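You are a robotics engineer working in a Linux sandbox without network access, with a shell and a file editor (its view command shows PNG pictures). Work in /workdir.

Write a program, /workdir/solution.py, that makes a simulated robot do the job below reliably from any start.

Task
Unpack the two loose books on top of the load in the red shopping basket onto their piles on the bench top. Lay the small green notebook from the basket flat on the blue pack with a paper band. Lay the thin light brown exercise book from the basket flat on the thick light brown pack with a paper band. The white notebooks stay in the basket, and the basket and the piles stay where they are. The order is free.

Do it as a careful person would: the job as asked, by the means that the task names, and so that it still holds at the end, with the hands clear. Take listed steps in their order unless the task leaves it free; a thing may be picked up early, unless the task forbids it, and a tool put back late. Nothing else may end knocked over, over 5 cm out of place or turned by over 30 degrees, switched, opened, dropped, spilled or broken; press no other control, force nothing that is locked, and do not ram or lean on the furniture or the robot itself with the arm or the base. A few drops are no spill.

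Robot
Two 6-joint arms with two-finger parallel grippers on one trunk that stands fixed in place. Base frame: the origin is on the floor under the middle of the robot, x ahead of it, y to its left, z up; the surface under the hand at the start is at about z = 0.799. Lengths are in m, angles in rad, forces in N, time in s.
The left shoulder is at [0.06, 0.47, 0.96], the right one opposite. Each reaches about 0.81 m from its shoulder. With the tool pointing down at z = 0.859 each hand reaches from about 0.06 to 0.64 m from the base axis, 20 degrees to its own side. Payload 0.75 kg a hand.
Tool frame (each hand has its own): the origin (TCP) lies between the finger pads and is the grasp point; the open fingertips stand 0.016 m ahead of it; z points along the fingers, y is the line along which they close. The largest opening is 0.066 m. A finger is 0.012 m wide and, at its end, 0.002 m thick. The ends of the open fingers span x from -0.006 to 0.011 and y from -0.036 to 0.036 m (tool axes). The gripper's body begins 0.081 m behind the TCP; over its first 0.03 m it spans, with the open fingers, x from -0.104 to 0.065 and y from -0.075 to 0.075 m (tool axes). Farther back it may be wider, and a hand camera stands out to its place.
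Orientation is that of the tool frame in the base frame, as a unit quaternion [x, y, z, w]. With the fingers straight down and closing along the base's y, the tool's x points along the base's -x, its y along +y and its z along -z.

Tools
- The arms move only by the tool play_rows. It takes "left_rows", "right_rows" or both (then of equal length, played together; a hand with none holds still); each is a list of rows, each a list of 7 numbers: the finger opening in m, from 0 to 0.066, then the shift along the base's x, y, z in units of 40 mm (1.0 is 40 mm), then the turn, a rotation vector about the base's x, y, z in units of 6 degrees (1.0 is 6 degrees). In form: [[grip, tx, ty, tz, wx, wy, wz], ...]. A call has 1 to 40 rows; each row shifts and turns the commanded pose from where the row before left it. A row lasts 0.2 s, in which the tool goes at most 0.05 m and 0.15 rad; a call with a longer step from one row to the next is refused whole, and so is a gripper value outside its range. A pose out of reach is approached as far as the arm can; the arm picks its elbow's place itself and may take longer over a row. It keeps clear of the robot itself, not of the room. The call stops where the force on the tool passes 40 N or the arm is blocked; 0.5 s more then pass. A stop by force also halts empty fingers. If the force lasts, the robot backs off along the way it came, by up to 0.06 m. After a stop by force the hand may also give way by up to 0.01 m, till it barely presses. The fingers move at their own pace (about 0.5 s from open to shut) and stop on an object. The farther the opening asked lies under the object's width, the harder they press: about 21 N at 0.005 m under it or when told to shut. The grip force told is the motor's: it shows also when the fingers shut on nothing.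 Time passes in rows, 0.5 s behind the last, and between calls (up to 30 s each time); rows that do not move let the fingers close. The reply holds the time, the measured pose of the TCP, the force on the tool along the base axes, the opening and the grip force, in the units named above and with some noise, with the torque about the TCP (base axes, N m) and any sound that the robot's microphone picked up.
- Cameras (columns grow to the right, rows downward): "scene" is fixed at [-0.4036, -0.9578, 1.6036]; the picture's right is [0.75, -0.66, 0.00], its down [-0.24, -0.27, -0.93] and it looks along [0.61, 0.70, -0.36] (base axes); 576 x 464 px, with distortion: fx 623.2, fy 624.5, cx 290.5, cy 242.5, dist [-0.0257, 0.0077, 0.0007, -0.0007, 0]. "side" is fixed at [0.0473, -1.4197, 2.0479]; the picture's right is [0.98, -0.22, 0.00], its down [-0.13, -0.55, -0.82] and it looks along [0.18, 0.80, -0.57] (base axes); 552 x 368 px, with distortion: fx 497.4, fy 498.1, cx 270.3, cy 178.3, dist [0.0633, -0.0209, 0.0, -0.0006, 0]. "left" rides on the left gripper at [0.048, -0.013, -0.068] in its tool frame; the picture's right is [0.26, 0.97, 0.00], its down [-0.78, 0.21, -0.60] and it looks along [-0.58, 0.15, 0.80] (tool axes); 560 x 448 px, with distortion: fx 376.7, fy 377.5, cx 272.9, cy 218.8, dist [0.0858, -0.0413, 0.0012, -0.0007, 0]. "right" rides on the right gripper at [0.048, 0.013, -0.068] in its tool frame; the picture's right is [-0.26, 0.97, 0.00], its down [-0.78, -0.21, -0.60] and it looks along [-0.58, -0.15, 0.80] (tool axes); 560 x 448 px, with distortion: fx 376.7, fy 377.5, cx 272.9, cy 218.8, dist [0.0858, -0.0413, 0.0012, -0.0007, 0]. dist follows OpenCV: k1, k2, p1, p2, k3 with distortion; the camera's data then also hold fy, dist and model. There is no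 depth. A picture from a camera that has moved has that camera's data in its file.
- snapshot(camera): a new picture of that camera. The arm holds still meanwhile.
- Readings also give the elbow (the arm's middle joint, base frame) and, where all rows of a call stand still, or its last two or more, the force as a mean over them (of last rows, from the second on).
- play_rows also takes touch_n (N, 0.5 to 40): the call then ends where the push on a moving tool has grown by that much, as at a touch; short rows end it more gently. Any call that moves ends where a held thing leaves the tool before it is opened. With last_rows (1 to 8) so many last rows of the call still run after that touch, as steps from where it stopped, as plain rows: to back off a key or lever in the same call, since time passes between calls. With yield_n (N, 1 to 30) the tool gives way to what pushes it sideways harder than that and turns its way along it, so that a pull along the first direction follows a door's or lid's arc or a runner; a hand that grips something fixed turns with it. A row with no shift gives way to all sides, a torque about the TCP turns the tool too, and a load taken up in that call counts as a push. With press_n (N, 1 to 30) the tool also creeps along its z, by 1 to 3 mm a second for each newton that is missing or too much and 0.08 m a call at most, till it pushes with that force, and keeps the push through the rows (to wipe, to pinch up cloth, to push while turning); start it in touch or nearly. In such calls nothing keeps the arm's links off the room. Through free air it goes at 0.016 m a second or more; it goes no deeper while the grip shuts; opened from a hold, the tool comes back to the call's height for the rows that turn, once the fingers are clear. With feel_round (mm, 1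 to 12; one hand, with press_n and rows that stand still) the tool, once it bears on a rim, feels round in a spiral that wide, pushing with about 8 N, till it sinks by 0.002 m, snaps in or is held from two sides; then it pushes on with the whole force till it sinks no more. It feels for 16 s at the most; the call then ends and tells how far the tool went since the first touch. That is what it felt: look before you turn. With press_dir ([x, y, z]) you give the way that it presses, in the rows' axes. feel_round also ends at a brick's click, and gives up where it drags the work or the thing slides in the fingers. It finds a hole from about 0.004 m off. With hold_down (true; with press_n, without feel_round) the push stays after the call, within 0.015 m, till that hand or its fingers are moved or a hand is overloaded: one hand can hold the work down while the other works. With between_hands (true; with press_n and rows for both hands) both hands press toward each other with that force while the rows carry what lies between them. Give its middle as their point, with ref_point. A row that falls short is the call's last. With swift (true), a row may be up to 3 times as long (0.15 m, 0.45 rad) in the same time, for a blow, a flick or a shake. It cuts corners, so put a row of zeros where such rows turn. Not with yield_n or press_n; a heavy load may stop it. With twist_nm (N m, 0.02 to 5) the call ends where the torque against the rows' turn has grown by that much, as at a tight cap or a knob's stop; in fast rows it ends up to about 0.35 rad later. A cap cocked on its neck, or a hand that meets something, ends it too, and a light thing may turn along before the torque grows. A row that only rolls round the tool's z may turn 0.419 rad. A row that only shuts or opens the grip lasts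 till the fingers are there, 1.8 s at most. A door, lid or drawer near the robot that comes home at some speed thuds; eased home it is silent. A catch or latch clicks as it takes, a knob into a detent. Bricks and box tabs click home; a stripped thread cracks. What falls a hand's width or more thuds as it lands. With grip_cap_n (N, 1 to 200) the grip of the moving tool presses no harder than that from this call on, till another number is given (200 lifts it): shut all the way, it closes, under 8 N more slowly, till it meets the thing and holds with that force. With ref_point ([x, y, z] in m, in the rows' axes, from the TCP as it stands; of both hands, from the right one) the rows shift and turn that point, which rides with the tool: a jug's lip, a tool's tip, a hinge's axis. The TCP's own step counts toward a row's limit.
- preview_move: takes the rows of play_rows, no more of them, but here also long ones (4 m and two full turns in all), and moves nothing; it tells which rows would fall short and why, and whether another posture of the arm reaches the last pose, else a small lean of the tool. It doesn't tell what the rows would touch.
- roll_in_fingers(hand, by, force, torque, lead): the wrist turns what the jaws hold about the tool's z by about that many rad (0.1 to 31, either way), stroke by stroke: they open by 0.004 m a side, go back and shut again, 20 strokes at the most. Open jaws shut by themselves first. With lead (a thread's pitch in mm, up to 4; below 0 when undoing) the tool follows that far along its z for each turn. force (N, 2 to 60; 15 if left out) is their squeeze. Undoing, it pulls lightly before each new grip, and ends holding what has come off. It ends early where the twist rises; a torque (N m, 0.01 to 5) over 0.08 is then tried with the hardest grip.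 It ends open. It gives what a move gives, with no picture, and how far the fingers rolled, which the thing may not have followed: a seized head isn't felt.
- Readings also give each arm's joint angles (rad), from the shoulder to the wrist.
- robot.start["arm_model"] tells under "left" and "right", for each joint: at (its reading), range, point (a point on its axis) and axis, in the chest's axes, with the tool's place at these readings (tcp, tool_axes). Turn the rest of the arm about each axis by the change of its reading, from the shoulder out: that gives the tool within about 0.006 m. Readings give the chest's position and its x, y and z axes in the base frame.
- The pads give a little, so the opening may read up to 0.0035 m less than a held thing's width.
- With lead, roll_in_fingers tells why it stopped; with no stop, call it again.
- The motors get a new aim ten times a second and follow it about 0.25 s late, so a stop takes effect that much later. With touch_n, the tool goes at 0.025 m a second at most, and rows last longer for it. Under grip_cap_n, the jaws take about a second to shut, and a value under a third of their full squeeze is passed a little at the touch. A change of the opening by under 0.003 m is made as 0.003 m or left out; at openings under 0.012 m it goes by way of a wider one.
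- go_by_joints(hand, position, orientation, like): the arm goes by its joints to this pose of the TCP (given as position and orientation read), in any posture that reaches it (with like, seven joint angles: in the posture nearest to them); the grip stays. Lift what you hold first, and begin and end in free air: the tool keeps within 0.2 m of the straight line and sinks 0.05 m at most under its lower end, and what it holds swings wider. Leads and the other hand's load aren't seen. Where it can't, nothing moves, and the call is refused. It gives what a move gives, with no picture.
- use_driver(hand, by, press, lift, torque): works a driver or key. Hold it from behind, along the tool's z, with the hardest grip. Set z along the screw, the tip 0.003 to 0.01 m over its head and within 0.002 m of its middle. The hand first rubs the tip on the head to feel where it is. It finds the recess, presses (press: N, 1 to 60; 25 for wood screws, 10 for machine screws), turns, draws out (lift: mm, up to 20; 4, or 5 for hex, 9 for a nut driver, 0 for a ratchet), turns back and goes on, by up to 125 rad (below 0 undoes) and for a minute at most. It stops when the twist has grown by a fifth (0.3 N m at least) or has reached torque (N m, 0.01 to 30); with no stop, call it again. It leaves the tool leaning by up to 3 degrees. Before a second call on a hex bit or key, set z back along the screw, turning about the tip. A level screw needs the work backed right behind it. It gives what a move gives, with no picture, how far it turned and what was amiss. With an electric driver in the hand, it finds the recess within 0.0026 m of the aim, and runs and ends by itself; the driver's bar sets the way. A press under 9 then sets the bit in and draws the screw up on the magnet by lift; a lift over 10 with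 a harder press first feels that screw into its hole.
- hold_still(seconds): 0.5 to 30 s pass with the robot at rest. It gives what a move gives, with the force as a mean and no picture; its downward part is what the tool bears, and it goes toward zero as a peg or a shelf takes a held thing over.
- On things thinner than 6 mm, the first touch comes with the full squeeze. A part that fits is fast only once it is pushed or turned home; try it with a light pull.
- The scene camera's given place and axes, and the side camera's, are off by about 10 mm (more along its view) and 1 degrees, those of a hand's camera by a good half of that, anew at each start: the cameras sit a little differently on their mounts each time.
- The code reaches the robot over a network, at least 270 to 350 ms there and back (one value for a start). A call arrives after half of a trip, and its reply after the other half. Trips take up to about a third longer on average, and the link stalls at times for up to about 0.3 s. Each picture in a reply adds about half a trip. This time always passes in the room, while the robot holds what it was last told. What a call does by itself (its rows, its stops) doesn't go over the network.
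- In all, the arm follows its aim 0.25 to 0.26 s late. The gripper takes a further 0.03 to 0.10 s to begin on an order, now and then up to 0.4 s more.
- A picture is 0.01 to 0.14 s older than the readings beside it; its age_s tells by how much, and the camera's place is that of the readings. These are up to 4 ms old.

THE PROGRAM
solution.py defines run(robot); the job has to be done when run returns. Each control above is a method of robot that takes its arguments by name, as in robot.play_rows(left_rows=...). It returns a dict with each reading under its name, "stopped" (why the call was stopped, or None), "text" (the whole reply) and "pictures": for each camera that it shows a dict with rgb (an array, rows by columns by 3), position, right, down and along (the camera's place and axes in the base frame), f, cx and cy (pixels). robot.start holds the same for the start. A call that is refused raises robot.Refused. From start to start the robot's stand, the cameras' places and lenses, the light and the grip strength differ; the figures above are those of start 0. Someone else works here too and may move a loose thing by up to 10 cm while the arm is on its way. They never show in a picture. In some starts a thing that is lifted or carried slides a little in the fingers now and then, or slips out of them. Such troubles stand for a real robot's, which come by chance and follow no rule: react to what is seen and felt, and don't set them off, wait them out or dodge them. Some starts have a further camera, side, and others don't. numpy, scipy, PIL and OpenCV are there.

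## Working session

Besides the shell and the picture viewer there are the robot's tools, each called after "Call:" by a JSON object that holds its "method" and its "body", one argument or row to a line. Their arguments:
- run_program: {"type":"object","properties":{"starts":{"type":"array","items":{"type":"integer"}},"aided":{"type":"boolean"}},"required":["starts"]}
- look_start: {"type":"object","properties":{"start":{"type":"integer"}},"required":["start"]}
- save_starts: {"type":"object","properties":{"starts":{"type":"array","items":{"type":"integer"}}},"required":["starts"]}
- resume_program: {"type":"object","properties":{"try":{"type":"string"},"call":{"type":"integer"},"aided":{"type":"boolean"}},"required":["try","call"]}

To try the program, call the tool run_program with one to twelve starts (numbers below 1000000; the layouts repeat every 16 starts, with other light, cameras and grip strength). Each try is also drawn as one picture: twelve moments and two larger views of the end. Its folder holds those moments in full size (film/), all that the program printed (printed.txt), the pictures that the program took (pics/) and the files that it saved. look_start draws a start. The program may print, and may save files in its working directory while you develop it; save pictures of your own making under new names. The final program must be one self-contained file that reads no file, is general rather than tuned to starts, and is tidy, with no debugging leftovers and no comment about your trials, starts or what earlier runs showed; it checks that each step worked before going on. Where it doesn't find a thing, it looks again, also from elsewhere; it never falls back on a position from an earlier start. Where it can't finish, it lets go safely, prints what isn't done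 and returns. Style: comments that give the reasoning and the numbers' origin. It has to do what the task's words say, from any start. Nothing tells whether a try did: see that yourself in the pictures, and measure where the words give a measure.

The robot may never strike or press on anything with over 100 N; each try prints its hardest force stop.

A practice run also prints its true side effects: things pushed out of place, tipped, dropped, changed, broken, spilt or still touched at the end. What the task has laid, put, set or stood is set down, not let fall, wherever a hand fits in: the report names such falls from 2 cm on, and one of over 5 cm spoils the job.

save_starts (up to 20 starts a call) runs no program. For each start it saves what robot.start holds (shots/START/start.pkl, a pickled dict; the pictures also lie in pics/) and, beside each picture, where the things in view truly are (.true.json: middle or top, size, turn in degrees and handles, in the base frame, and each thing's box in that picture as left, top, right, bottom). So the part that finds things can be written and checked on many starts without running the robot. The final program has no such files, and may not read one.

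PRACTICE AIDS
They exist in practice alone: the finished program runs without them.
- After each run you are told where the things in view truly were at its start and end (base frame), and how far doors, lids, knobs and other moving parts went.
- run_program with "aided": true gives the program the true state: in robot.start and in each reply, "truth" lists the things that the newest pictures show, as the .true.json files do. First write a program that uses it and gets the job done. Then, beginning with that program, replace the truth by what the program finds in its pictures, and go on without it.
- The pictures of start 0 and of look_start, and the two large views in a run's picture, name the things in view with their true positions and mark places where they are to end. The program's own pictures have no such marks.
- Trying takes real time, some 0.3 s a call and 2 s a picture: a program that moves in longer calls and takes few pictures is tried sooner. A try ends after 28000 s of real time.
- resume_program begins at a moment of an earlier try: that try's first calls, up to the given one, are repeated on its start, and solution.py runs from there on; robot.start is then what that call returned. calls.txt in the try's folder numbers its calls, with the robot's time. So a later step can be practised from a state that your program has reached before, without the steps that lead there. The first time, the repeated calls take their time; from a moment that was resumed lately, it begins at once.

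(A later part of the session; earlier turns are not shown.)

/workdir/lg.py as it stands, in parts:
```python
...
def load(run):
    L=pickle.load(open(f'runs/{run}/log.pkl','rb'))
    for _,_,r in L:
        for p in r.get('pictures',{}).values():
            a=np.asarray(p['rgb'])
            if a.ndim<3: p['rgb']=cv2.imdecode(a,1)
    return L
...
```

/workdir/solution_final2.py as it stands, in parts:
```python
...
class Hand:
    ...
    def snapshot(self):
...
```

View /workdir/runs/034_start401/film.png

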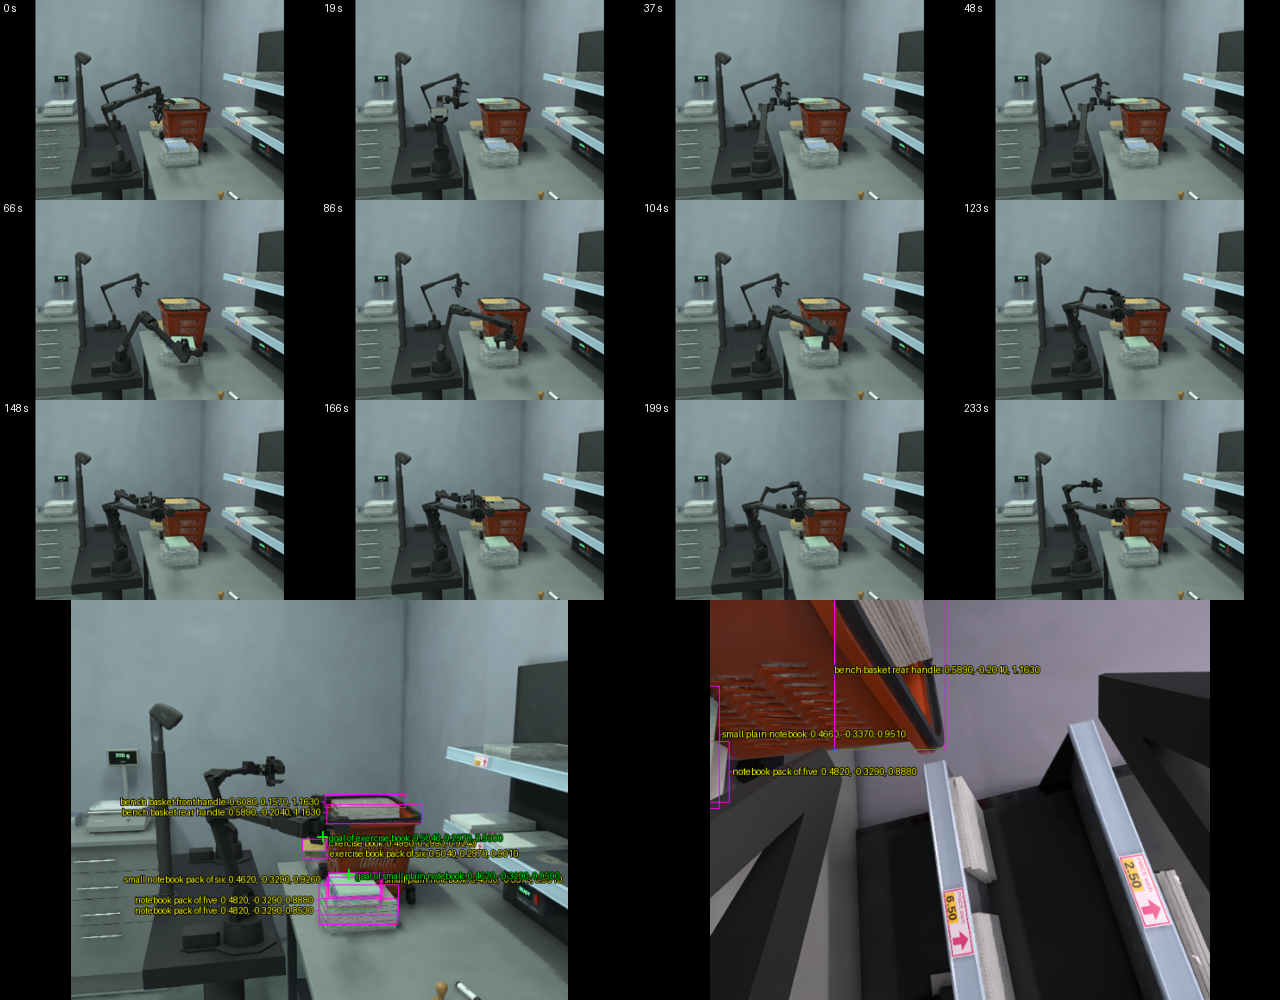

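```bash
cd /workdir && python3 - <<'E'
from PIL import Image, ImageDraw
d='runs/034_start401/pics/'
names=['061_right','064_right','069_right','072_right','151_left','153_left','161_left','171_left']
W,H=420,336
im=Image.new('RGB',(W*4,H*2))
for i,n in enumerate(names):
    a=Image.open(d+n+'.png').convert('RGB').resize((W,H)); ImageDraw.Draw(a).text((4,4),n,fill='yellow'); im.paste(a,(W*(i%4),H*(i//4)))
im.save('v/m401.png')
import json
for n in names:
    j=json.load(open(d+n+'.json')); print(n,j.get('position'),j.get('along'))
E
cat src/z_dev.py
```

```text
061_right [0.4602, -0.5986, 1.1507] [-0.0053, 0.609, -0.7932]
064_right [0.4685, -0.538, 1.0666] [-0.1586, -0.1417, -0.9771]
069_right [0.4552, -0.5955, 1.1641] [0.0225, 0.5893, -0.8076]
072_right [0.4472, -0.509, 1.2792] [-0.0469, 0.2393, -0.9698]
151_left [0.5455, 0.4957, 1.1794] [-0.1852, -0.0837, -0.9792]
153_left [0.5243, 0.4642, 1.0319] [-0.1702, 0.199, -0.9651]
161_left [0.5371, 0.4904, 1.1989] [-0.1445, -0.0648, -0.9874]
171_left [0.5366, 0.4899, 1.1988] [-0.1482, -0.0654, -0.9868]


# ================= development wrapper (not part of the final program)
import pickle as _pk, sys as _sys, traceback as _tb
_run = run
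class _Logged:
    def __init__(s, robot):
        s._r = robot; s.start = robot.start; s.Refused = robot.Refused; s.log = [('start', {}, robot.start)]
    def __getattr__(s, name):
        def call(**kw):
            try: r = getattr(s._r, name)(**kw)
            except s.Refused as e:
                s.log.append((name, kw, {'refused': str(e)})); print('   #%d refused %s' % (len(s.log) - 1, e)); raise
            s.log.append((name, kw, r))
            for k in r:
                if k not in _KNOWN and not k.startswith(('left_', 'right_')) and 'joints allow' not in k: print('   #%d %s: %s' % (len(s.log) - 1, k, r[k]))
            for hn in ('left', 'right'):
                if 0.003 < r.get(hn + '_opening', 1) < 0.016 and r[hn + '_finger_force'] < 15: print('   #%d DIP %s %s %s' % (len(s.log) - 1, hn, r[hn + '_opening'], r[hn + '_finger_force']))
            if r.get('stopped'): print('   #%d STOP %s' % (len(s.log) - 1, r['stopped']))
            return r
        return call
_KNOWN = {'stopped', 'text', 't', 'chest position', 'chest axes', 'truth', 'pictures', 'taken'}
_NAMES = {'green notebook': 'small plain notebook', 'exercise book': 'exercise book', 'blue pack': 'small notebook pack of six', 'brown pack': 'exercise book pack of six'}
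def truth(robot, thing):
    for _, _, r in reversed(robot.log[-1:]):
        T = r.get('truth') or []
        if isinstance(T, dict): T = T['things']
        for t in T:
            if t['name'] == _NAMES[thing.name]: return 'T %.0f %.0f top %.0f yaw %.0f tilt %s L%.0f' % (t['centre'][0] * 1000, t['centre'][1] * 1000, t['foot_top_z'][1] * 1000, t['yaw'] + 90, t['tilt'], t['size'][1] * 1000)
    return ''
_fit = Hand.fit
def _fit2(s, estimate, thing, picture, *a, **k):
    s.last_fit = ({}, -1)
    r = _fit(s, estimate, thing, picture, *a, **k); e = r or estimate; x = e[thing.name]
    print('   #%d fit %s %s %s e%s chi %.0f' % (len(s.robot.log) - 1, s.name[0], thing.name[:5], 'ok' if r else 'FAIL', ''.join(map(str, s.last_fit[0])), s.last_fit[1]),
          '%.0f %.0f %.0f yaw %.1f %.0fx%.0f' % (*x[:3] * 1000, x[5] / DEG, *x[6:] * 1000), truth(s.robot, thing))
    im = np.uint8(picture.rgb).copy(); C = s.seen(e[s.name], x)
    for k in range(4):
        for p in picture.edge_pixels(C[k], C[(k + 1) % 4]): cv2.circle(im, (int(round(p[0])), int(round(p[1]))), 0, (0, 0, 255), 1)
    for ends in s.last_fit[0].values():
        for p in picture.pixels(ends): cv2.circle(im, (int(round(p[0])), int(round(p[1]))), 3, (0, 255, 0) if r else (255, 0, 255), 1)
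    cv2.imwrite('fit_%03d.png' % (len(s.robot.log) - 1), im[..., ::-1])
    return r
Hand.fit = _fit2
def _rel(h, book):
    T = h.robot.log[-1][2].get('truth') or []; T = T['things'] if isinstance(T, dict) else T
    for t in T:
        if t['name'] == _NAMES[book.name] and h.grip == 0: return 'rel %s %.0f' % (((t['centre'] - h.tip) @ h.axes * 1000).round(), wrap((t['yaw'] + 90) * DEG - np.arctan2(h.axes[1, 2], h.axes[0, 2])) / DEG)
    return ''
def _step(name):
    f = getattr(Errand, name)
    def g(s, *a, **k):
        try: return f(s, *a, **k)
        except Trouble as e: print('TROUBLE in', name, e); raise
        finally:
            h = s.hand
            if 'truth' in h.robot.start: h.robot.snapshot(camera=h.name)
            print('%s #%d t%.0f' % (name, len(h.robot.log) - 1, max(r.get('t', 0) for _, _, r in h.robot.log)), h.name[0], (h.tip * 1000).round(), 'open', h.opening, truth(h.robot, s.book), _rel(h, s.book))
    setattr(Errand, name, g)
for _n in ('pinch', 'draw_out', 'lift', 'carry', 'slide_in', 'set_down', 'withdraw', 'push', 'slide_across', 'recover'): _step(_n)
_look = Errand.look_at_laid
def _look2(s):
    _look(s); print('   OFFSET', s.book.name[:5], (s.offset * 1000).round(), 'yaw %.0f' % (wrap(s.loose.yaw - s.pile.yaw) / DEG))
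Errand.look_at_laid = _look2
def run(robot):
    np.set_printoptions(precision=3, suppress=True, linewidth=200)
    L = _Logged(robot); so = _sys.stdout; _sys.stdout = open('out.txt', 'w')
    try: _run(L)
    except Exception: _tb.print_exc(file=_sys.stdout); print('CRASH', file=so)
    finally:
        _sys.stdout.close(); _sys.stdout = so
        for _, _, r in L.log:
            for p in r.get('pictures', {}).values(): p['rgb'] = cv2.imencode('.png', np.asarray(p['rgb'], np.uint8))[1]
        _pk.dump(L.log, open('log.pkl', 'wb'))
```

View /workdir/v/m401.png

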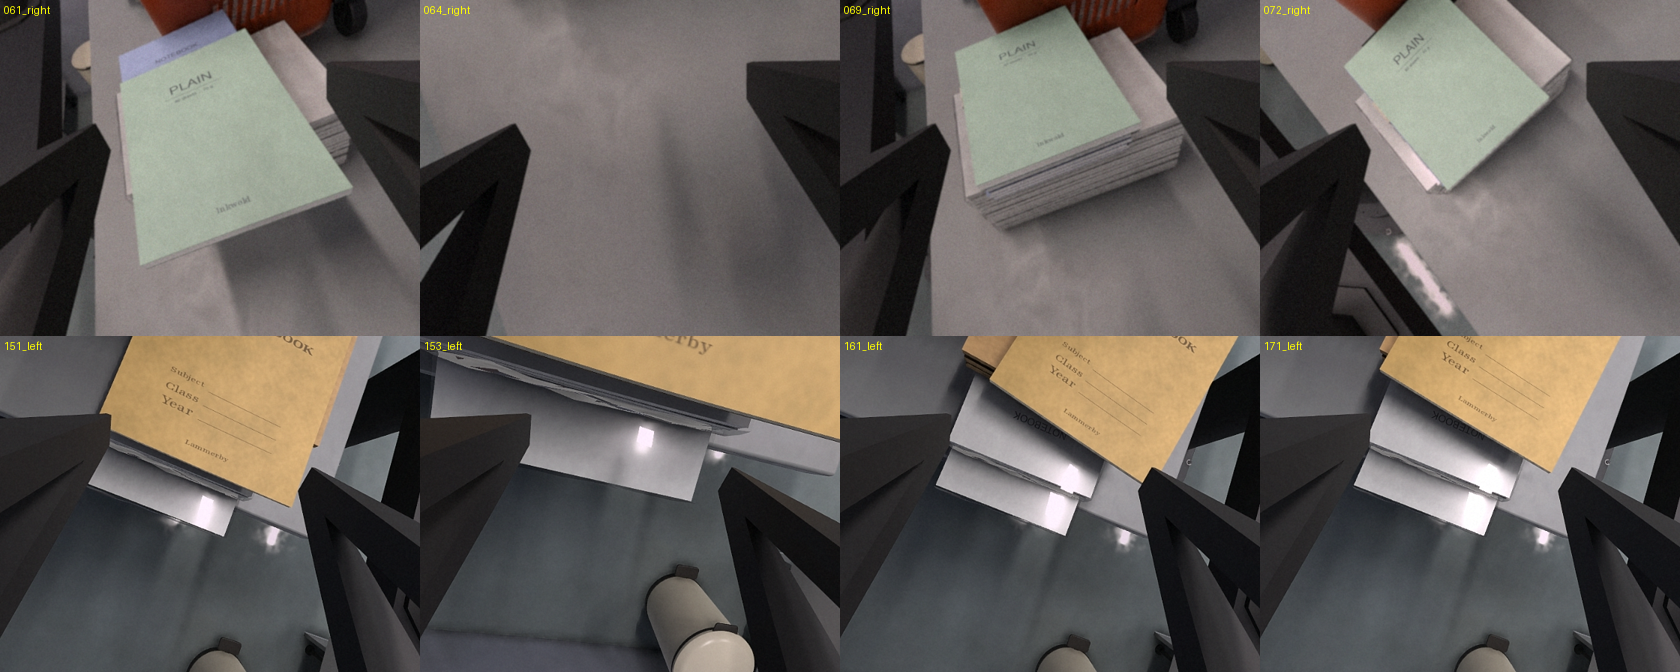

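```bash
cd /workdir && cat > solution.py <<'E'
def run(robot):
    for cam in ("right", "left"):
        r = robot.snapshot(camera=cam)
        T = r.get("truth") or []
        T = T["things"] if isinstance(T, dict) else T
        for t in T:
            if t["name"].startswith(("small", "exercise")): print(cam, t["name"], t["centre"], t["yaw"], t["tilt"])
    print({k: v for k, v in robot.start.items() if k.endswith(("position", "force"))})
E
```

```text
(no output)
```

Call:
{"method": "resume_program", "body": {
  "try": "034_start401",
  "call": 47,
  "aided": true
}}

```text
start 401: the program ran to its end; ended at 85 s after 2 calls; force stops 0; side effects: none; picture: runs/035_start401/film.png
truly, at the start (base frame, m): small plain notebook middle [0.498, -0.019, 1.192], turned -93.0 degrees; small notebook pack of six middle [0.462, -0.328, 0.926], turned -3.0 degrees; exercise book middle [0.534, -0.012, 1.184], turned -93.0 degrees; exercise book pack of six middle [0.496, 0.301, 0.901], turned -93.0 degrees; notebook pack of five middle [0.482, -0.329, 0.888], turned -93.0 degrees; notebook pack of five middle [0.482, -0.329, 0.853], turned -93.0 degrees; bench basket rear handle middle [0.589, -0.201, 1.163], turned to -0.0 degrees (shut 0.0, open 92.0); notebook pack of four middle [0.517, 0.32, 0.861], turned -3.0 degrees; bench basket pull handle middle [0.614, 0.262, 1.026], turned to -0.0 degrees (shut 0.0, open 140.0); notebook pack of five middle [0.482, -0.329, 0.818], turned -93.0 degrees; notebook pack of four middle [0.52, 0.37, 0.821], turned -3.0 degrees; bench basket front handle middle [0.609, 0.161, 1.163], turned to -0.0 degrees (shut 0.0, open 92.0)
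truly, at the end (base frame, m): small plain notebook middle [0.46, -0.407, 0.951], turned -3.0 degrees; small notebook pack of six middle [0.462, -0.328, 0.926], turned -3.0 degrees; exercise book middle [0.534, -0.012, 1.184], turned -93.0 degrees; exercise book pack of six middle [0.496, 0.301, 0.901], turned -93.0 degrees; notebook pack of five middle [0.482, -0.329, 0.888], turned -93.0 degrees; notebook pack of five middle [0.482, -0.329, 0.853], turned -93.0 degrees; notebook pack of five middle [0.482, -0.329, 0.818], turned -93.0 degrees; bench basket rear handle middle [0.589, -0.201, 1.163], turned to -0.0 degrees (shut 0.0, open 92.0); notebook pack of four middle [0.517, 0.32, 0.861], turned -3.0 degrees; bench basket pull handle middle [0.614, 0.262, 1.026], turned to -0.0 degrees (shut 0.0, open 140.0); notebook pack of four middle [0.52, 0.37, 0.821], turned -3.0 degrees; bench basket rear left wheel middle [0.442, -0.19, 0.832], turned to -0.0 degrees (shut 0.0, open 360.0); bench basket front handle middle [0.609, 0.161, 1.163], turned to -0.0 degrees (shut 0.0, open 92.0)
truly, parts that move: bench basket rear handle turns from 0 (shut) to 92 (open) degrees: -0 at the start, -0 to -0 on the way, -0 at the end; bench basket pull handle turns from 0 (shut) to 140 (open) degrees: -0 at the start, -0 to -0 on the way, -0 at the end; bench basket front handle turns from 0 (shut) to 92 (open) degrees: -0 at the start, -0 to -0 on the way, -0 at the end; bench basket rear left wheel turns from 0 (shut) to 360 (open) degrees: -0 at the start, -0 to -0 on the way, -0 at the end; white grid notebook cover turns from 0 (shut) to 180 (open) degrees: -0 at the start, -0 to -0 on the way, -0 at the end; white ruled notebook cover turns from 0 (shut) to 180 (open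) degrees: -0 at the start, -0 to -0 on the way, -0 at the end; bench basket rear right wheel turns from 0 (shut) to 360 (open) degrees: -0 at the start, -0 to -0 on the way, -0 at the end
right small plain notebook [0.46, -0.407, 0.951] -3.0 0
right small notebook pack of six [0.462, -0.328, 0.926] -3.0 0
right exercise book [0.534, -0.012, 1.184] -93.0 0
right exercise book pack of six [0.496, 0.301, 0.901] -93.0 0
left small plain notebook [0.46, -0.407, 0.951] -3.0 0
left small notebook pack of six [0.462, -0.328, 0.926] -3.0 0
left exercise book [0.534, -0.012, 1.184] -93.0 0
left exercise book pack of six [0.496, 0.301, 0.901] -93.0 0
{'left_position': [0.2999, 0.4707, 1.1577], 'left_contact_force': [0.3, -1.5, -1.4], 'left_finger_force': 0.1, 'right_position': [0.4602, -0.5477, 1.0869], 'right_contact_force': [7.2, -6.4, -2.0], 'right_finger_force': 0.1, 'chest position': [-0.0001, 0.0, 0.9598]}
```

Call:
{"method": "resume_program", "body": {
  "try": "034_start401",
  "call": 48,
  "aided": true
}}

```text
start 401: the program ran to its end; ended at 87 s after 2 calls; force stops 0; side effects: none; picture: runs/036_start401/film.png
truly, at the start (base frame, m): small plain notebook middle [0.498, -0.019, 1.192], turned -93.0 degrees; small notebook pack of six middle [0.462, -0.328, 0.926], turned -3.0 degrees; exercise book middle [0.534, -0.012, 1.184], turned -93.0 degrees; exercise book pack of six middle [0.496, 0.301, 0.901], turned -93.0 degrees; notebook pack of five middle [0.482, -0.329, 0.888], turned -93.0 degrees; notebook pack of five middle [0.482, -0.329, 0.853], turned -93.0 degrees; bench basket rear handle middle [0.589, -0.201, 1.163], turned to -0.0 degrees (shut 0.0, open 92.0); notebook pack of four middle [0.517, 0.32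, 0.861], turned -3.0 degrees; bench basket pull handle middle [0.614, 0.262, 1.026], turned to -0.0 degrees (shut 0.0, open 140.0); notebook pack of five middle [0.482, -0.329, 0.818], turned -93.0 degrees; notebook pack of four middle [0.52, 0.37, 0.821], turned -3.0 degrees; bench basket front handle middle [0.609, 0.161, 1.163], turned to -0.0 degrees (shut 0.0, open 92.0)
truly, at the end (base frame, m): small plain notebook middle [0.466, -0.336, 0.951], turned -3.0 degrees; small notebook pack of six middle [0.462, -0.328, 0.926], turned -3.0 degrees; exercise book middle [0.534, -0.012, 1.184], turned -93.0 degrees; exercise book pack of six middle [0.496, 0.301, 0.901], turned -93.0 degrees; notebook pack of five middle [0.482, -0.329, 0.888], turned -93.0 degrees; notebook pack of five middle [0.482, -0.329, 0.853], turned -93.0 degrees; notebook pack of five middle [0.482, -0.329, 0.818], turned -93.0 degrees; bench basket rear left wheel middle [0.442, -0.19, 0.832], turned to -0.0 degrees (shut 0.0, open 360.0); notebook pack of four middle [0.517, 0.32, 0.861], turned -3.0 degrees; bench basket pull handle middle [0.614, 0.262, 1.026], turned to -0.0 degrees (shut 0.0, open 140.0); bench basket rear handle middle [0.589, -0.201, 1.163], turned to -0.0 degrees (shut 0.0, open 92.0); notebook pack of four middle [0.52, 0.37, 0.821], turned -3.0 degrees; rubber stamp middle [0.541, -0.923, 0.84], turned -93.0 degrees; marker pen middle [0.642, -0.899, 0.81], turned -83.0 degrees; bench basket front handle middle [0.609, 0.161, 1.163], turned to -0.0 degrees (shut 0.0, open 92.0)
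truly, parts that move: bench basket rear handle turns from 0 (shut) to 92 (open) degrees: -0 at the start, -0 to -0 on the way, -0 at the end; bench basket pull handle turns from 0 (shut) to 140 (open) degrees: -0 at the start, -0 to -0 on the way, -0 at the end; bench basket front handle turns from 0 (shut) to 92 (open) degrees: -0 at the start, -0 to -0 on the way, -0 at the end; bench basket rear left wheel turns from 0 (shut) to 360 (open) degrees: -0 at the start, -0 to -0 on the way, -0 at the end
right small plain notebook [0.466, -0.336, 0.951] -3.0 0
right small notebook pack of six [0.462, -0.328, 0.926] -3.0 0
right exercise book [0.534, -0.012, 1.184] -93.0 0
right exercise book pack of six [0.496, 0.301, 0.901] -93.0 0
left small plain notebook [0.466, -0.336, 0.951] -3.0 0
left small notebook pack of six [0.462, -0.328, 0.926] -3.0 0
left exercise book [0.534, -0.012, 1.184] -93.0 0
left exercise book pack of six [0.496, 0.301, 0.901] -93.0 0
{'left_position': [0.2998, 0.4707, 1.1577], 'left_contact_force': [-0.5, -1.5, -1.2], 'left_finger_force': 0.2, 'right_position': [0.4553, -0.5484, 0.9863], 'right_contact_force': [15.1, -8.1, 1.5], 'right_finger_force': 0.0, 'chest position': [-0.0001, 0.0, 0.9598]}
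```

Call:
{"method": "resume_program", "body": {
  "try": "034_start401",
  "call": 124,
  "aided": true
}}

```text
start 401: the program ran to its end; ended at 204 s after 2 calls; force stops 0; side effects: none; picture: runs/037_start401/film.png
truly, at the start (base frame, m): small plain notebook middle [0.498, -0.019, 1.192], turned -93.0 degrees; small notebook pack of six middle [0.462, -0.328, 0.926], turned -3.0 degrees; exercise book middle [0.534, -0.012, 1.184], turned -93.0 degrees; exercise book pack of six middle [0.496, 0.301, 0.901], turned -93.0 degrees; notebook pack of five middle [0.482, -0.329, 0.888], turned -93.0 degrees; notebook pack of five middle [0.482, -0.329, 0.853], turned -93.0 degrees; bench basket rear handle middle [0.589, -0.201, 1.163], turned to -0.0 degrees (shut 0.0, open 92.0); notebook pack of four middle [0.517, 0.32, 0.861], turned -3.0 degrees; bench basket pull handle middle [0.614, 0.262, 1.026], turned to -0.0 degrees (shut 0.0, open 140.0); notebook pack of five middle [0.482, -0.329, 0.818], turned -93.0 degrees; notebook pack of four middle [0.52, 0.37, 0.821], turned -3.0 degrees; bench basket front handle middle [0.609, 0.161, 1.163], turned to -0.0 degrees (shut 0.0, open 92.0)
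truly, at the end (base frame, m): small plain notebook middle [0.466, -0.336, 0.951], turned -3.0 degrees; small notebook pack of six middle [0.462, -0.328, 0.926], turned -3.0 degrees; exercise book middle [0.503, 0.347, 0.924], turned 177.0 degrees; exercise book pack of six middle [0.496, 0.301, 0.901], turned -93.0 degrees; notebook pack of four middle [0.52, 0.37, 0.821], turned -3.0 degrees; notebook pack of four middle [0.517, 0.32, 0.861], turned -3.0 degrees; bench basket pull handle middle [0.614, 0.262, 1.026], turned to -0.0 degrees (shut 0.0, open 140.0); bench basket front left wheel middle [0.461, 0.165, 0.832], turned to -0.0 degrees (shut 0.0, open 360.0); bench basket rear handle middle [0.589, -0.201, 1.163], turned to -0.0 degrees (shut 0.0, open 92.0); bench basket front handle middle [0.609, 0.161, 1.163], turned to -0.0 degrees (shut 0.0, open 92.0); notebook pack of five middle [0.482, -0.329, 0.888], turned -93.0 degrees; bench basket front right wheel middle [0.756, 0.15, 0.832], turned to -0.0 degrees (shut 0.0, open 360.0); notebook pack of five middle [0.482, -0.329, 0.853], turned -93.0 degrees
truly, parts that move: bench basket rear handle turns from 0 (shut) to 92 (open) degrees: -0 at the start, -0 to -0 on the way, -0 at the end; bench basket pull handle turns from 0 (shut) to 140 (open) degrees: -0 at the start, -0 to -0 on the way, -0 at the end; bench basket front handle turns from 0 (shut) to 92 (open) degrees: -0 at the start, -0 to -0 on the way, -0 at the end; bench basket rear left wheel turns from 0 (shut) to 360 (open) degrees: -0 at the start, -0 to -0 on the way, -0 at the end; bench basket front left wheel turns from 0 (shut) to 360 (open) degrees: -0 at the start, -0 to -0 on the way, -0 at the end; white grid notebook cover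 turns from 0 (shut) to 180 (open) degrees: -0 at the start, -0 to -0 on the way, -0 at the end; bench basket front right wheel turns from 0 (shut) to 360 (open) degrees: -0 at the start, -0 to -0 on the way, -0 at the end; white ruled notebook cover turns from 0 (shut) to 180 (open) degrees: -0 at the start, -0 to -0 on the way, -0 at the end
right small plain notebook [0.466, -0.336, 0.951] -3.0 0
right small notebook pack of six [0.462, -0.328, 0.926] -3.0 0
right exercise book [0.503, 0.347, 0.924] 177.0 0
right exercise book pack of six [0.496, 0.301, 0.901] -93.0 0
left small plain notebook [0.466, -0.336, 0.951] -3.0 0
left small notebook pack of six [0.462, -0.328, 0.926] -3.0 0
left exercise book [0.503, 0.347, 0.924] 177.0 0
left exercise book pack of six [0.496, 0.301, 0.901] -93.0 0
{'left_position': [0.5086, 0.4773, 0.9231], 'left_contact_force': [22.4, 4.7, -1.2], 'left_finger_force': 0.1, 'right_position': [0.3381, -0.49, 1.2501], 'right_contact_force': [3.8, -3.8, -1.3], 'right_finger_force': 0.1, 'chest position': [-0.0001, 0.0, 0.9598]}
```

Call:
{"method": "resume_program", "body": {
  "try": "034_start401",
  "call": 126,
  "aided": true
}}

```text
start 401: the program ran to its end; ended at 208 s after 2 calls; force stops 0; side effects: exercise a is still touched; picture: runs/038_start401/film.png
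truly, at the start (base frame, m): small plain notebook middle [0.498, -0.019, 1.192], turned -93.0 degrees; small notebook pack of six middle [0.462, -0.328, 0.926], turned -3.0 degrees; exercise book middle [0.534, -0.012, 1.184], turned -93.0 degrees; exercise book pack of six middle [0.496, 0.301, 0.901], turned -93.0 degrees; notebook pack of five middle [0.482, -0.329, 0.888], turned -93.0 degrees; notebook pack of five middle [0.482, -0.329, 0.853], turned -93.0 degrees; bench basket rear handle middle [0.589, -0.201, 1.163], turned to -0.0 degrees (shut 0.0, open 92.0); notebook pack of four middle [0.517, 0.32, 0.861], turned -3.0 degrees; bench basket pull handle middle [0.614, 0.262, 1.026], turned to -0.0 degrees (shut 0.0, open 140.0); notebook pack of five middle [0.482, -0.329, 0.818], turned -93.0 degrees; notebook pack of four middle [0.52, 0.37, 0.821], turned -3.0 degrees; bench basket front handle middle [0.609, 0.161, 1.163], turned to -0.0 degrees (shut 0.0, open 92.0)
truly, at the end (base frame, m): small plain notebook middle [0.466, -0.336, 0.951], turned -3.0 degrees; small notebook pack of six middle [0.462, -0.328, 0.926], turned -3.0 degrees; exercise book middle [0.499, 0.3, 0.924], turned 176.0 degrees; exercise book pack of six middle [0.496, 0.301, 0.901], turned -93.0 degrees; notebook pack of four middle [0.52, 0.37, 0.821], turned -3.0 degrees; notebook pack of four middle [0.517, 0.32, 0.861], turned -3.0 degrees; bench basket pull handle middle [0.614, 0.262, 1.026], turned to -0.0 degrees (shut 0.0, open 140.0); bench basket front left wheel middle [0.461, 0.165, 0.832], turned to -0.0 degrees (shut 0.0, open 360.0); bench basket front handle middle [0.609, 0.161, 1.163], turned to -0.0 degrees (shut 0.0, open 92.0); bench basket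 front right wheel middle [0.756, 0.15, 0.832], turned to -0.0 degrees (shut 0.0, open 360.0); bench basket rear handle middle [0.589, -0.201, 1.163], turned to -0.0 degrees (shut 0.0, open 92.0); notebook pack of five middle [0.482, -0.329, 0.888], turned -93.0 degrees; notebook pack of three middle [0.599, -0.016, 0.933], turned 176.0 degrees; notebook pack of three middle [0.599, -0.012, 1.003], turned 176.0 degrees; notebook pack of five middle [0.482, -0.329, 0.853], turned -93.0 degrees; notebook pack of three middle [0.599, -0.023, 0.898], turned 178.0 degrees
truly, parts that move: bench basket rear handle turns from 0 (shut) to 92 (open) degrees: -0 at the start, -0 to -0 on the way, -0 at the end; bench basket pull handle turns from 0 (shut) to 140 (open) degrees: -0 at the start, -0 to -0 on the way, -0 at the end; bench basket front handle turns from 0 (shut) to 92 (open) degrees: -0 at the start, -0 to -0 on the way, -0 at the end; bench basket front left wheel turns from 0 (shut) to 360 (open) degrees: -0 at the start, -0 to -0 on the way, -0 at the end; bench basket front right wheel turns from 0 (shut) to 360 (open) degrees: -0 at the start, -0 to -0 on the way, -0 at the end
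right small plain notebook [0.466, -0.336, 0.951] -3.0 0
right small notebook pack of six [0.462, -0.328, 0.926] -3.0 0
right exercise book [0.499, 0.3, 0.924] 176.0 0
right exercise book pack of six [0.496, 0.301, 0.901] -93.0 0
left small plain notebook [0.466, -0.336, 0.951] -3.0 0
left small notebook pack of six [0.462, -0.328, 0.926] -3.0 0
left exercise book [0.499, 0.3, 0.924] 176.0 0
left exercise book pack of six [0.496, 0.301, 0.901] -93.0 0
{'left_position': [0.503, 0.4129, 0.9229], 'left_contact_force': [21.8, 2.6, -1.2], 'left_finger_force': 0.1, 'right_position': [0.3381, -0.49, 1.2501], 'right_contact_force': [3.8, -3.8, -1.3], 'right_finger_force': 0.1, 'chest position': [-0.0001, 0.0, 0.9598]}
```

Call:
{"method": "resume_program", "body": {
  "try": "034_start401",
  "call": 130,
  "aided": true
}}

```text
start 401: the program ran to its end; ended at 214 s after 2 calls; force stops 0; side effects: none; picture: runs/039_start401/film.png
truly, at the start (base frame, m): small plain notebook middle [0.498, -0.019, 1.192], turned -93.0 degrees; small notebook pack of six middle [0.462, -0.328, 0.926], turned -3.0 degrees; exercise book middle [0.534, -0.012, 1.184], turned -93.0 degrees; exercise book pack of six middle [0.496, 0.301, 0.901], turned -93.0 degrees; notebook pack of five middle [0.482, -0.329, 0.888], turned -93.0 degrees; notebook pack of five middle [0.482, -0.329, 0.853], turned -93.0 degrees; bench basket rear handle middle [0.589, -0.201, 1.163], turned to -0.0 degrees (shut 0.0, open 92.0); notebook pack of four middle [0.517, 0.32, 0.861], turned -3.0 degrees; bench basket pull handle middle [0.614, 0.262, 1.026], turned to -0.0 degrees (shut 0.0, open 140.0); notebook pack of five middle [0.482, -0.329, 0.818], turned -93.0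 degrees; notebook pack of four middle [0.52, 0.37, 0.821], turned -3.0 degrees; bench basket front handle middle [0.609, 0.161, 1.163], turned to -0.0 degrees (shut 0.0, open 92.0)
truly, at the end (base frame, m): small plain notebook middle [0.466, -0.336, 0.951], turned -3.0 degrees; small notebook pack of six middle [0.462, -0.328, 0.926], turned -3.0 degrees; exercise book middle [0.499, 0.3, 0.924], turned 176.0 degrees; exercise book pack of six middle [0.496, 0.301, 0.901], turned -93.0 degrees; bench basket pull handle middle [0.614, 0.262, 1.026], turned to -0.0 degrees (shut 0.0, open 140.0); notebook pack of four middle [0.517, 0.32, 0.861], turned -3.0 degrees; notebook pack of four middle [0.52, 0.37, 0.821], turned -3.0 degrees; bench basket front handle middle [0.609, 0.161, 1.163], turned to -0.0 degrees (shut 0.0, open 92.0); bench basket rear handle middle [0.589, -0.201, 1.163], turned to -0.0 degrees (shut 0.0, open 92.0); notebook pack of five middle [0.482, -0.329, 0.888], turned -93.0 degrees; bench basket front left wheel middle [0.461, 0.165, 0.832], turned to -0.0 degrees (shut 0.0, open 360.0); notebook pack of five middle [0.482, -0.329, 0.853], turned -93.0 degrees
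truly, parts that move: bench basket rear handle turns from 0 (shut) to 92 (open) degrees: -0 at the start, -0 to -0 on the way, -0 at the end; bench basket pull handle turns from 0 (shut) to 140 (open) degrees: -0 at the start, -0 to -0 on the way, -0 at the end; bench basket front handle turns from 0 (shut) to 92 (open) degrees: -0 at the start, -0 to -0 on the way, -0 at the end; bench basket front left wheel turns from 0 (shut) to 360 (open) degrees: -0 at the start, -0 to -0 on the way, -0 at the end; bench basket front right wheel turns from 0 (shut) to 360 (open) degrees: -0 at the start, -0 to -0 on the way, -0 at the end
right small plain notebook [0.466, -0.336, 0.951] -3.0 0
right small notebook pack of six [0.462, -0.328, 0.926] -3.0 0
right exercise book [0.499, 0.3, 0.924] 176.0 0
right exercise book pack of six [0.496, 0.301, 0.901] -93.0 0
left small plain notebook [0.466, -0.336, 0.951] -3.0 0
left small notebook pack of six [0.462, -0.328, 0.926] -3.0 0
left exercise book [0.499, 0.3, 0.924] 176.0 0
left exercise book pack of six [0.496, 0.301, 0.901] -93.0 0
{'left_position': [0.5255, 0.4839, 1.1167], 'left_contact_force': [-24.5, -8.9, -12.7], 'left_finger_force': 0.0, 'right_position': [0.3381, -0.49, 1.2501], 'right_contact_force': [4.1, -3.7, -1.4], 'right_finger_force': 0.0, 'chest position': [-0.0001, 0.0, 0.9598]}
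```

```bash
cd /workdir && rm -rf src_final2 && cp -r src src_final2 && ls src && tail -n 40 src/z_fault*.py | cut -c1-170 | tail -n 70; python3 - <<'E'
import pickle,glob
s=pickle.load(open(sorted(glob.glob('shots/*/start.pkl'))[0],'rb'))
print(s['arm_model']['right']['range'], s['arm_model']['right']['point'], s['arm_model']['right']['tcp'])
E
```

```text
a_head.py
b_vision.py
c_hand.py
d_job.py
d_job_v1.txt
d_job_v2.txt
z_dev.py
z_fault.py
z_fault2.py
z_fault3.py
==> src/z_fault.py <==

# ---- forced faults
_n = {}
def _count(k): _n[k] = _n.get(k, 0) + 1; return _n[k]
_confirm = Errand.confirm
def _c(s):
    if s.book is NOTEBOOK and _count('c') == 3: raise Trouble('FORCED confirm')
    return _confirm(s)
Errand.confirm = _c
_ch = Errand.check_hold
def _h(s):
    if s.book is NOTEBOOK and s.place == 'pile' and _count('h') == 4: raise Trouble('FORCED at pile')
    return _ch(s)
Errand.check_hold = _h
_li = Errand.lift
def _l(s):
    _li(s)
    if s.book is EXERCISE and _count('l') == 1:
        print('FORCED drop'); s.hand.set_grip(WIDE); s.hand.set_grip(WIDE); s.hand.set_grip(0); s.check_hold()
Errand.lift = _l
_lp = Errand.leave_pile
def _p(s):
    if s.book is EXERCISE and _count('p') == 1: raise Trouble('FORCED push')
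    return _lp(s)
Errand.leave_pile = _p

==> src/z_fault2.py <==

# ---- forced sideways displacement
_pu = Errand.push; _done = set()
def _p(s):
    _pu(s)
    if s.book.name in _done: return
    _done.add(s.book.name)
    h, pile = s.hand, s.pile
    rng = np.random.default_rng(int(abs(pile.middle[0]) * 1e6))
    d = rng.choice([-1, 1]) * rng.uniform(0.025, 0.055); a = rng.uniform(-10, 10) * DEG
    spot = pile.point(-0.035, -d / 2, s.book.thick)
    axes = s.hover(pile.point(-pile.length / 2 - 0.025, -d / 2, 0.06))
    h.move(spot + 0.03 * UP, axes); h.settle(spot + 0.01 * UP, axes, within=0.004, pace=0.008)
    h.wipe(d * heading(pile.yaw + np.pi / 2), a * UP, 6); h.shift(0.04 * UP, pace=0.01); s.leave_pile()
    print('FORCED %.0f mm %.0f deg' % (d * 1000, a / DEG))
Errand.push = _p

==> src/z_fault3.py <==

# ---- forced sideways displacement
_pu = Errand.push; _done = set()
def _p(s):
    _pu(s)
    if s.book.name in _done or s.book is NOTEBOOK: return
    _done.add(s.book.name)
    h, pile = s.hand, s.pile
    rng = np.random.default_rng(int(abs(pile.middle[0]) * 1e6))
    d = rng.choice([-1, -1, 1]) * rng.uniform(0.025, 0.055); a = rng.uniform(-10, 10) * DEG
    spot = pile.point(-0.035, -d / 2, s.book.thick)
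    axes = s.hover(pile.point(-pile.length / 2 - 0.025, -d / 2, 0.06))
    h.move(spot + 0.03 * UP, axes); h.settle(spot + 0.01 * UP, axes, within=0.004, pace=0.008)
    h.wipe(d * heading(pile.yaw + np.pi / 2), a * UP, 6); h.shift(0.04 * UP, pace=0.01); s.leave_pile()
    print('FORCED %.0f mm %.0f deg' % (d * 1000, a / DEG))
Errand.push = _p
[[-3.05433, 3.05433], [-1.81514, 1.22173], [0.0, 0.0], [0.03491, 3.10669], [-3.05433, 3.05433], [-1.8326, 2.19911], [-3.05433, 3.05433]] [[0.06, -0.47, -0.048], [0.06, -0.47, 0.0], [0.06, -0.47, 0.0], [0.0171, -0.4699, 0.3028], [0.2068, -0.4704, 0.3662], [0.3016, -0.4706, 0.3979], [0.3009, -0.4707, 0.2932]] [0.3004, -0.4708, 0.1982]
```

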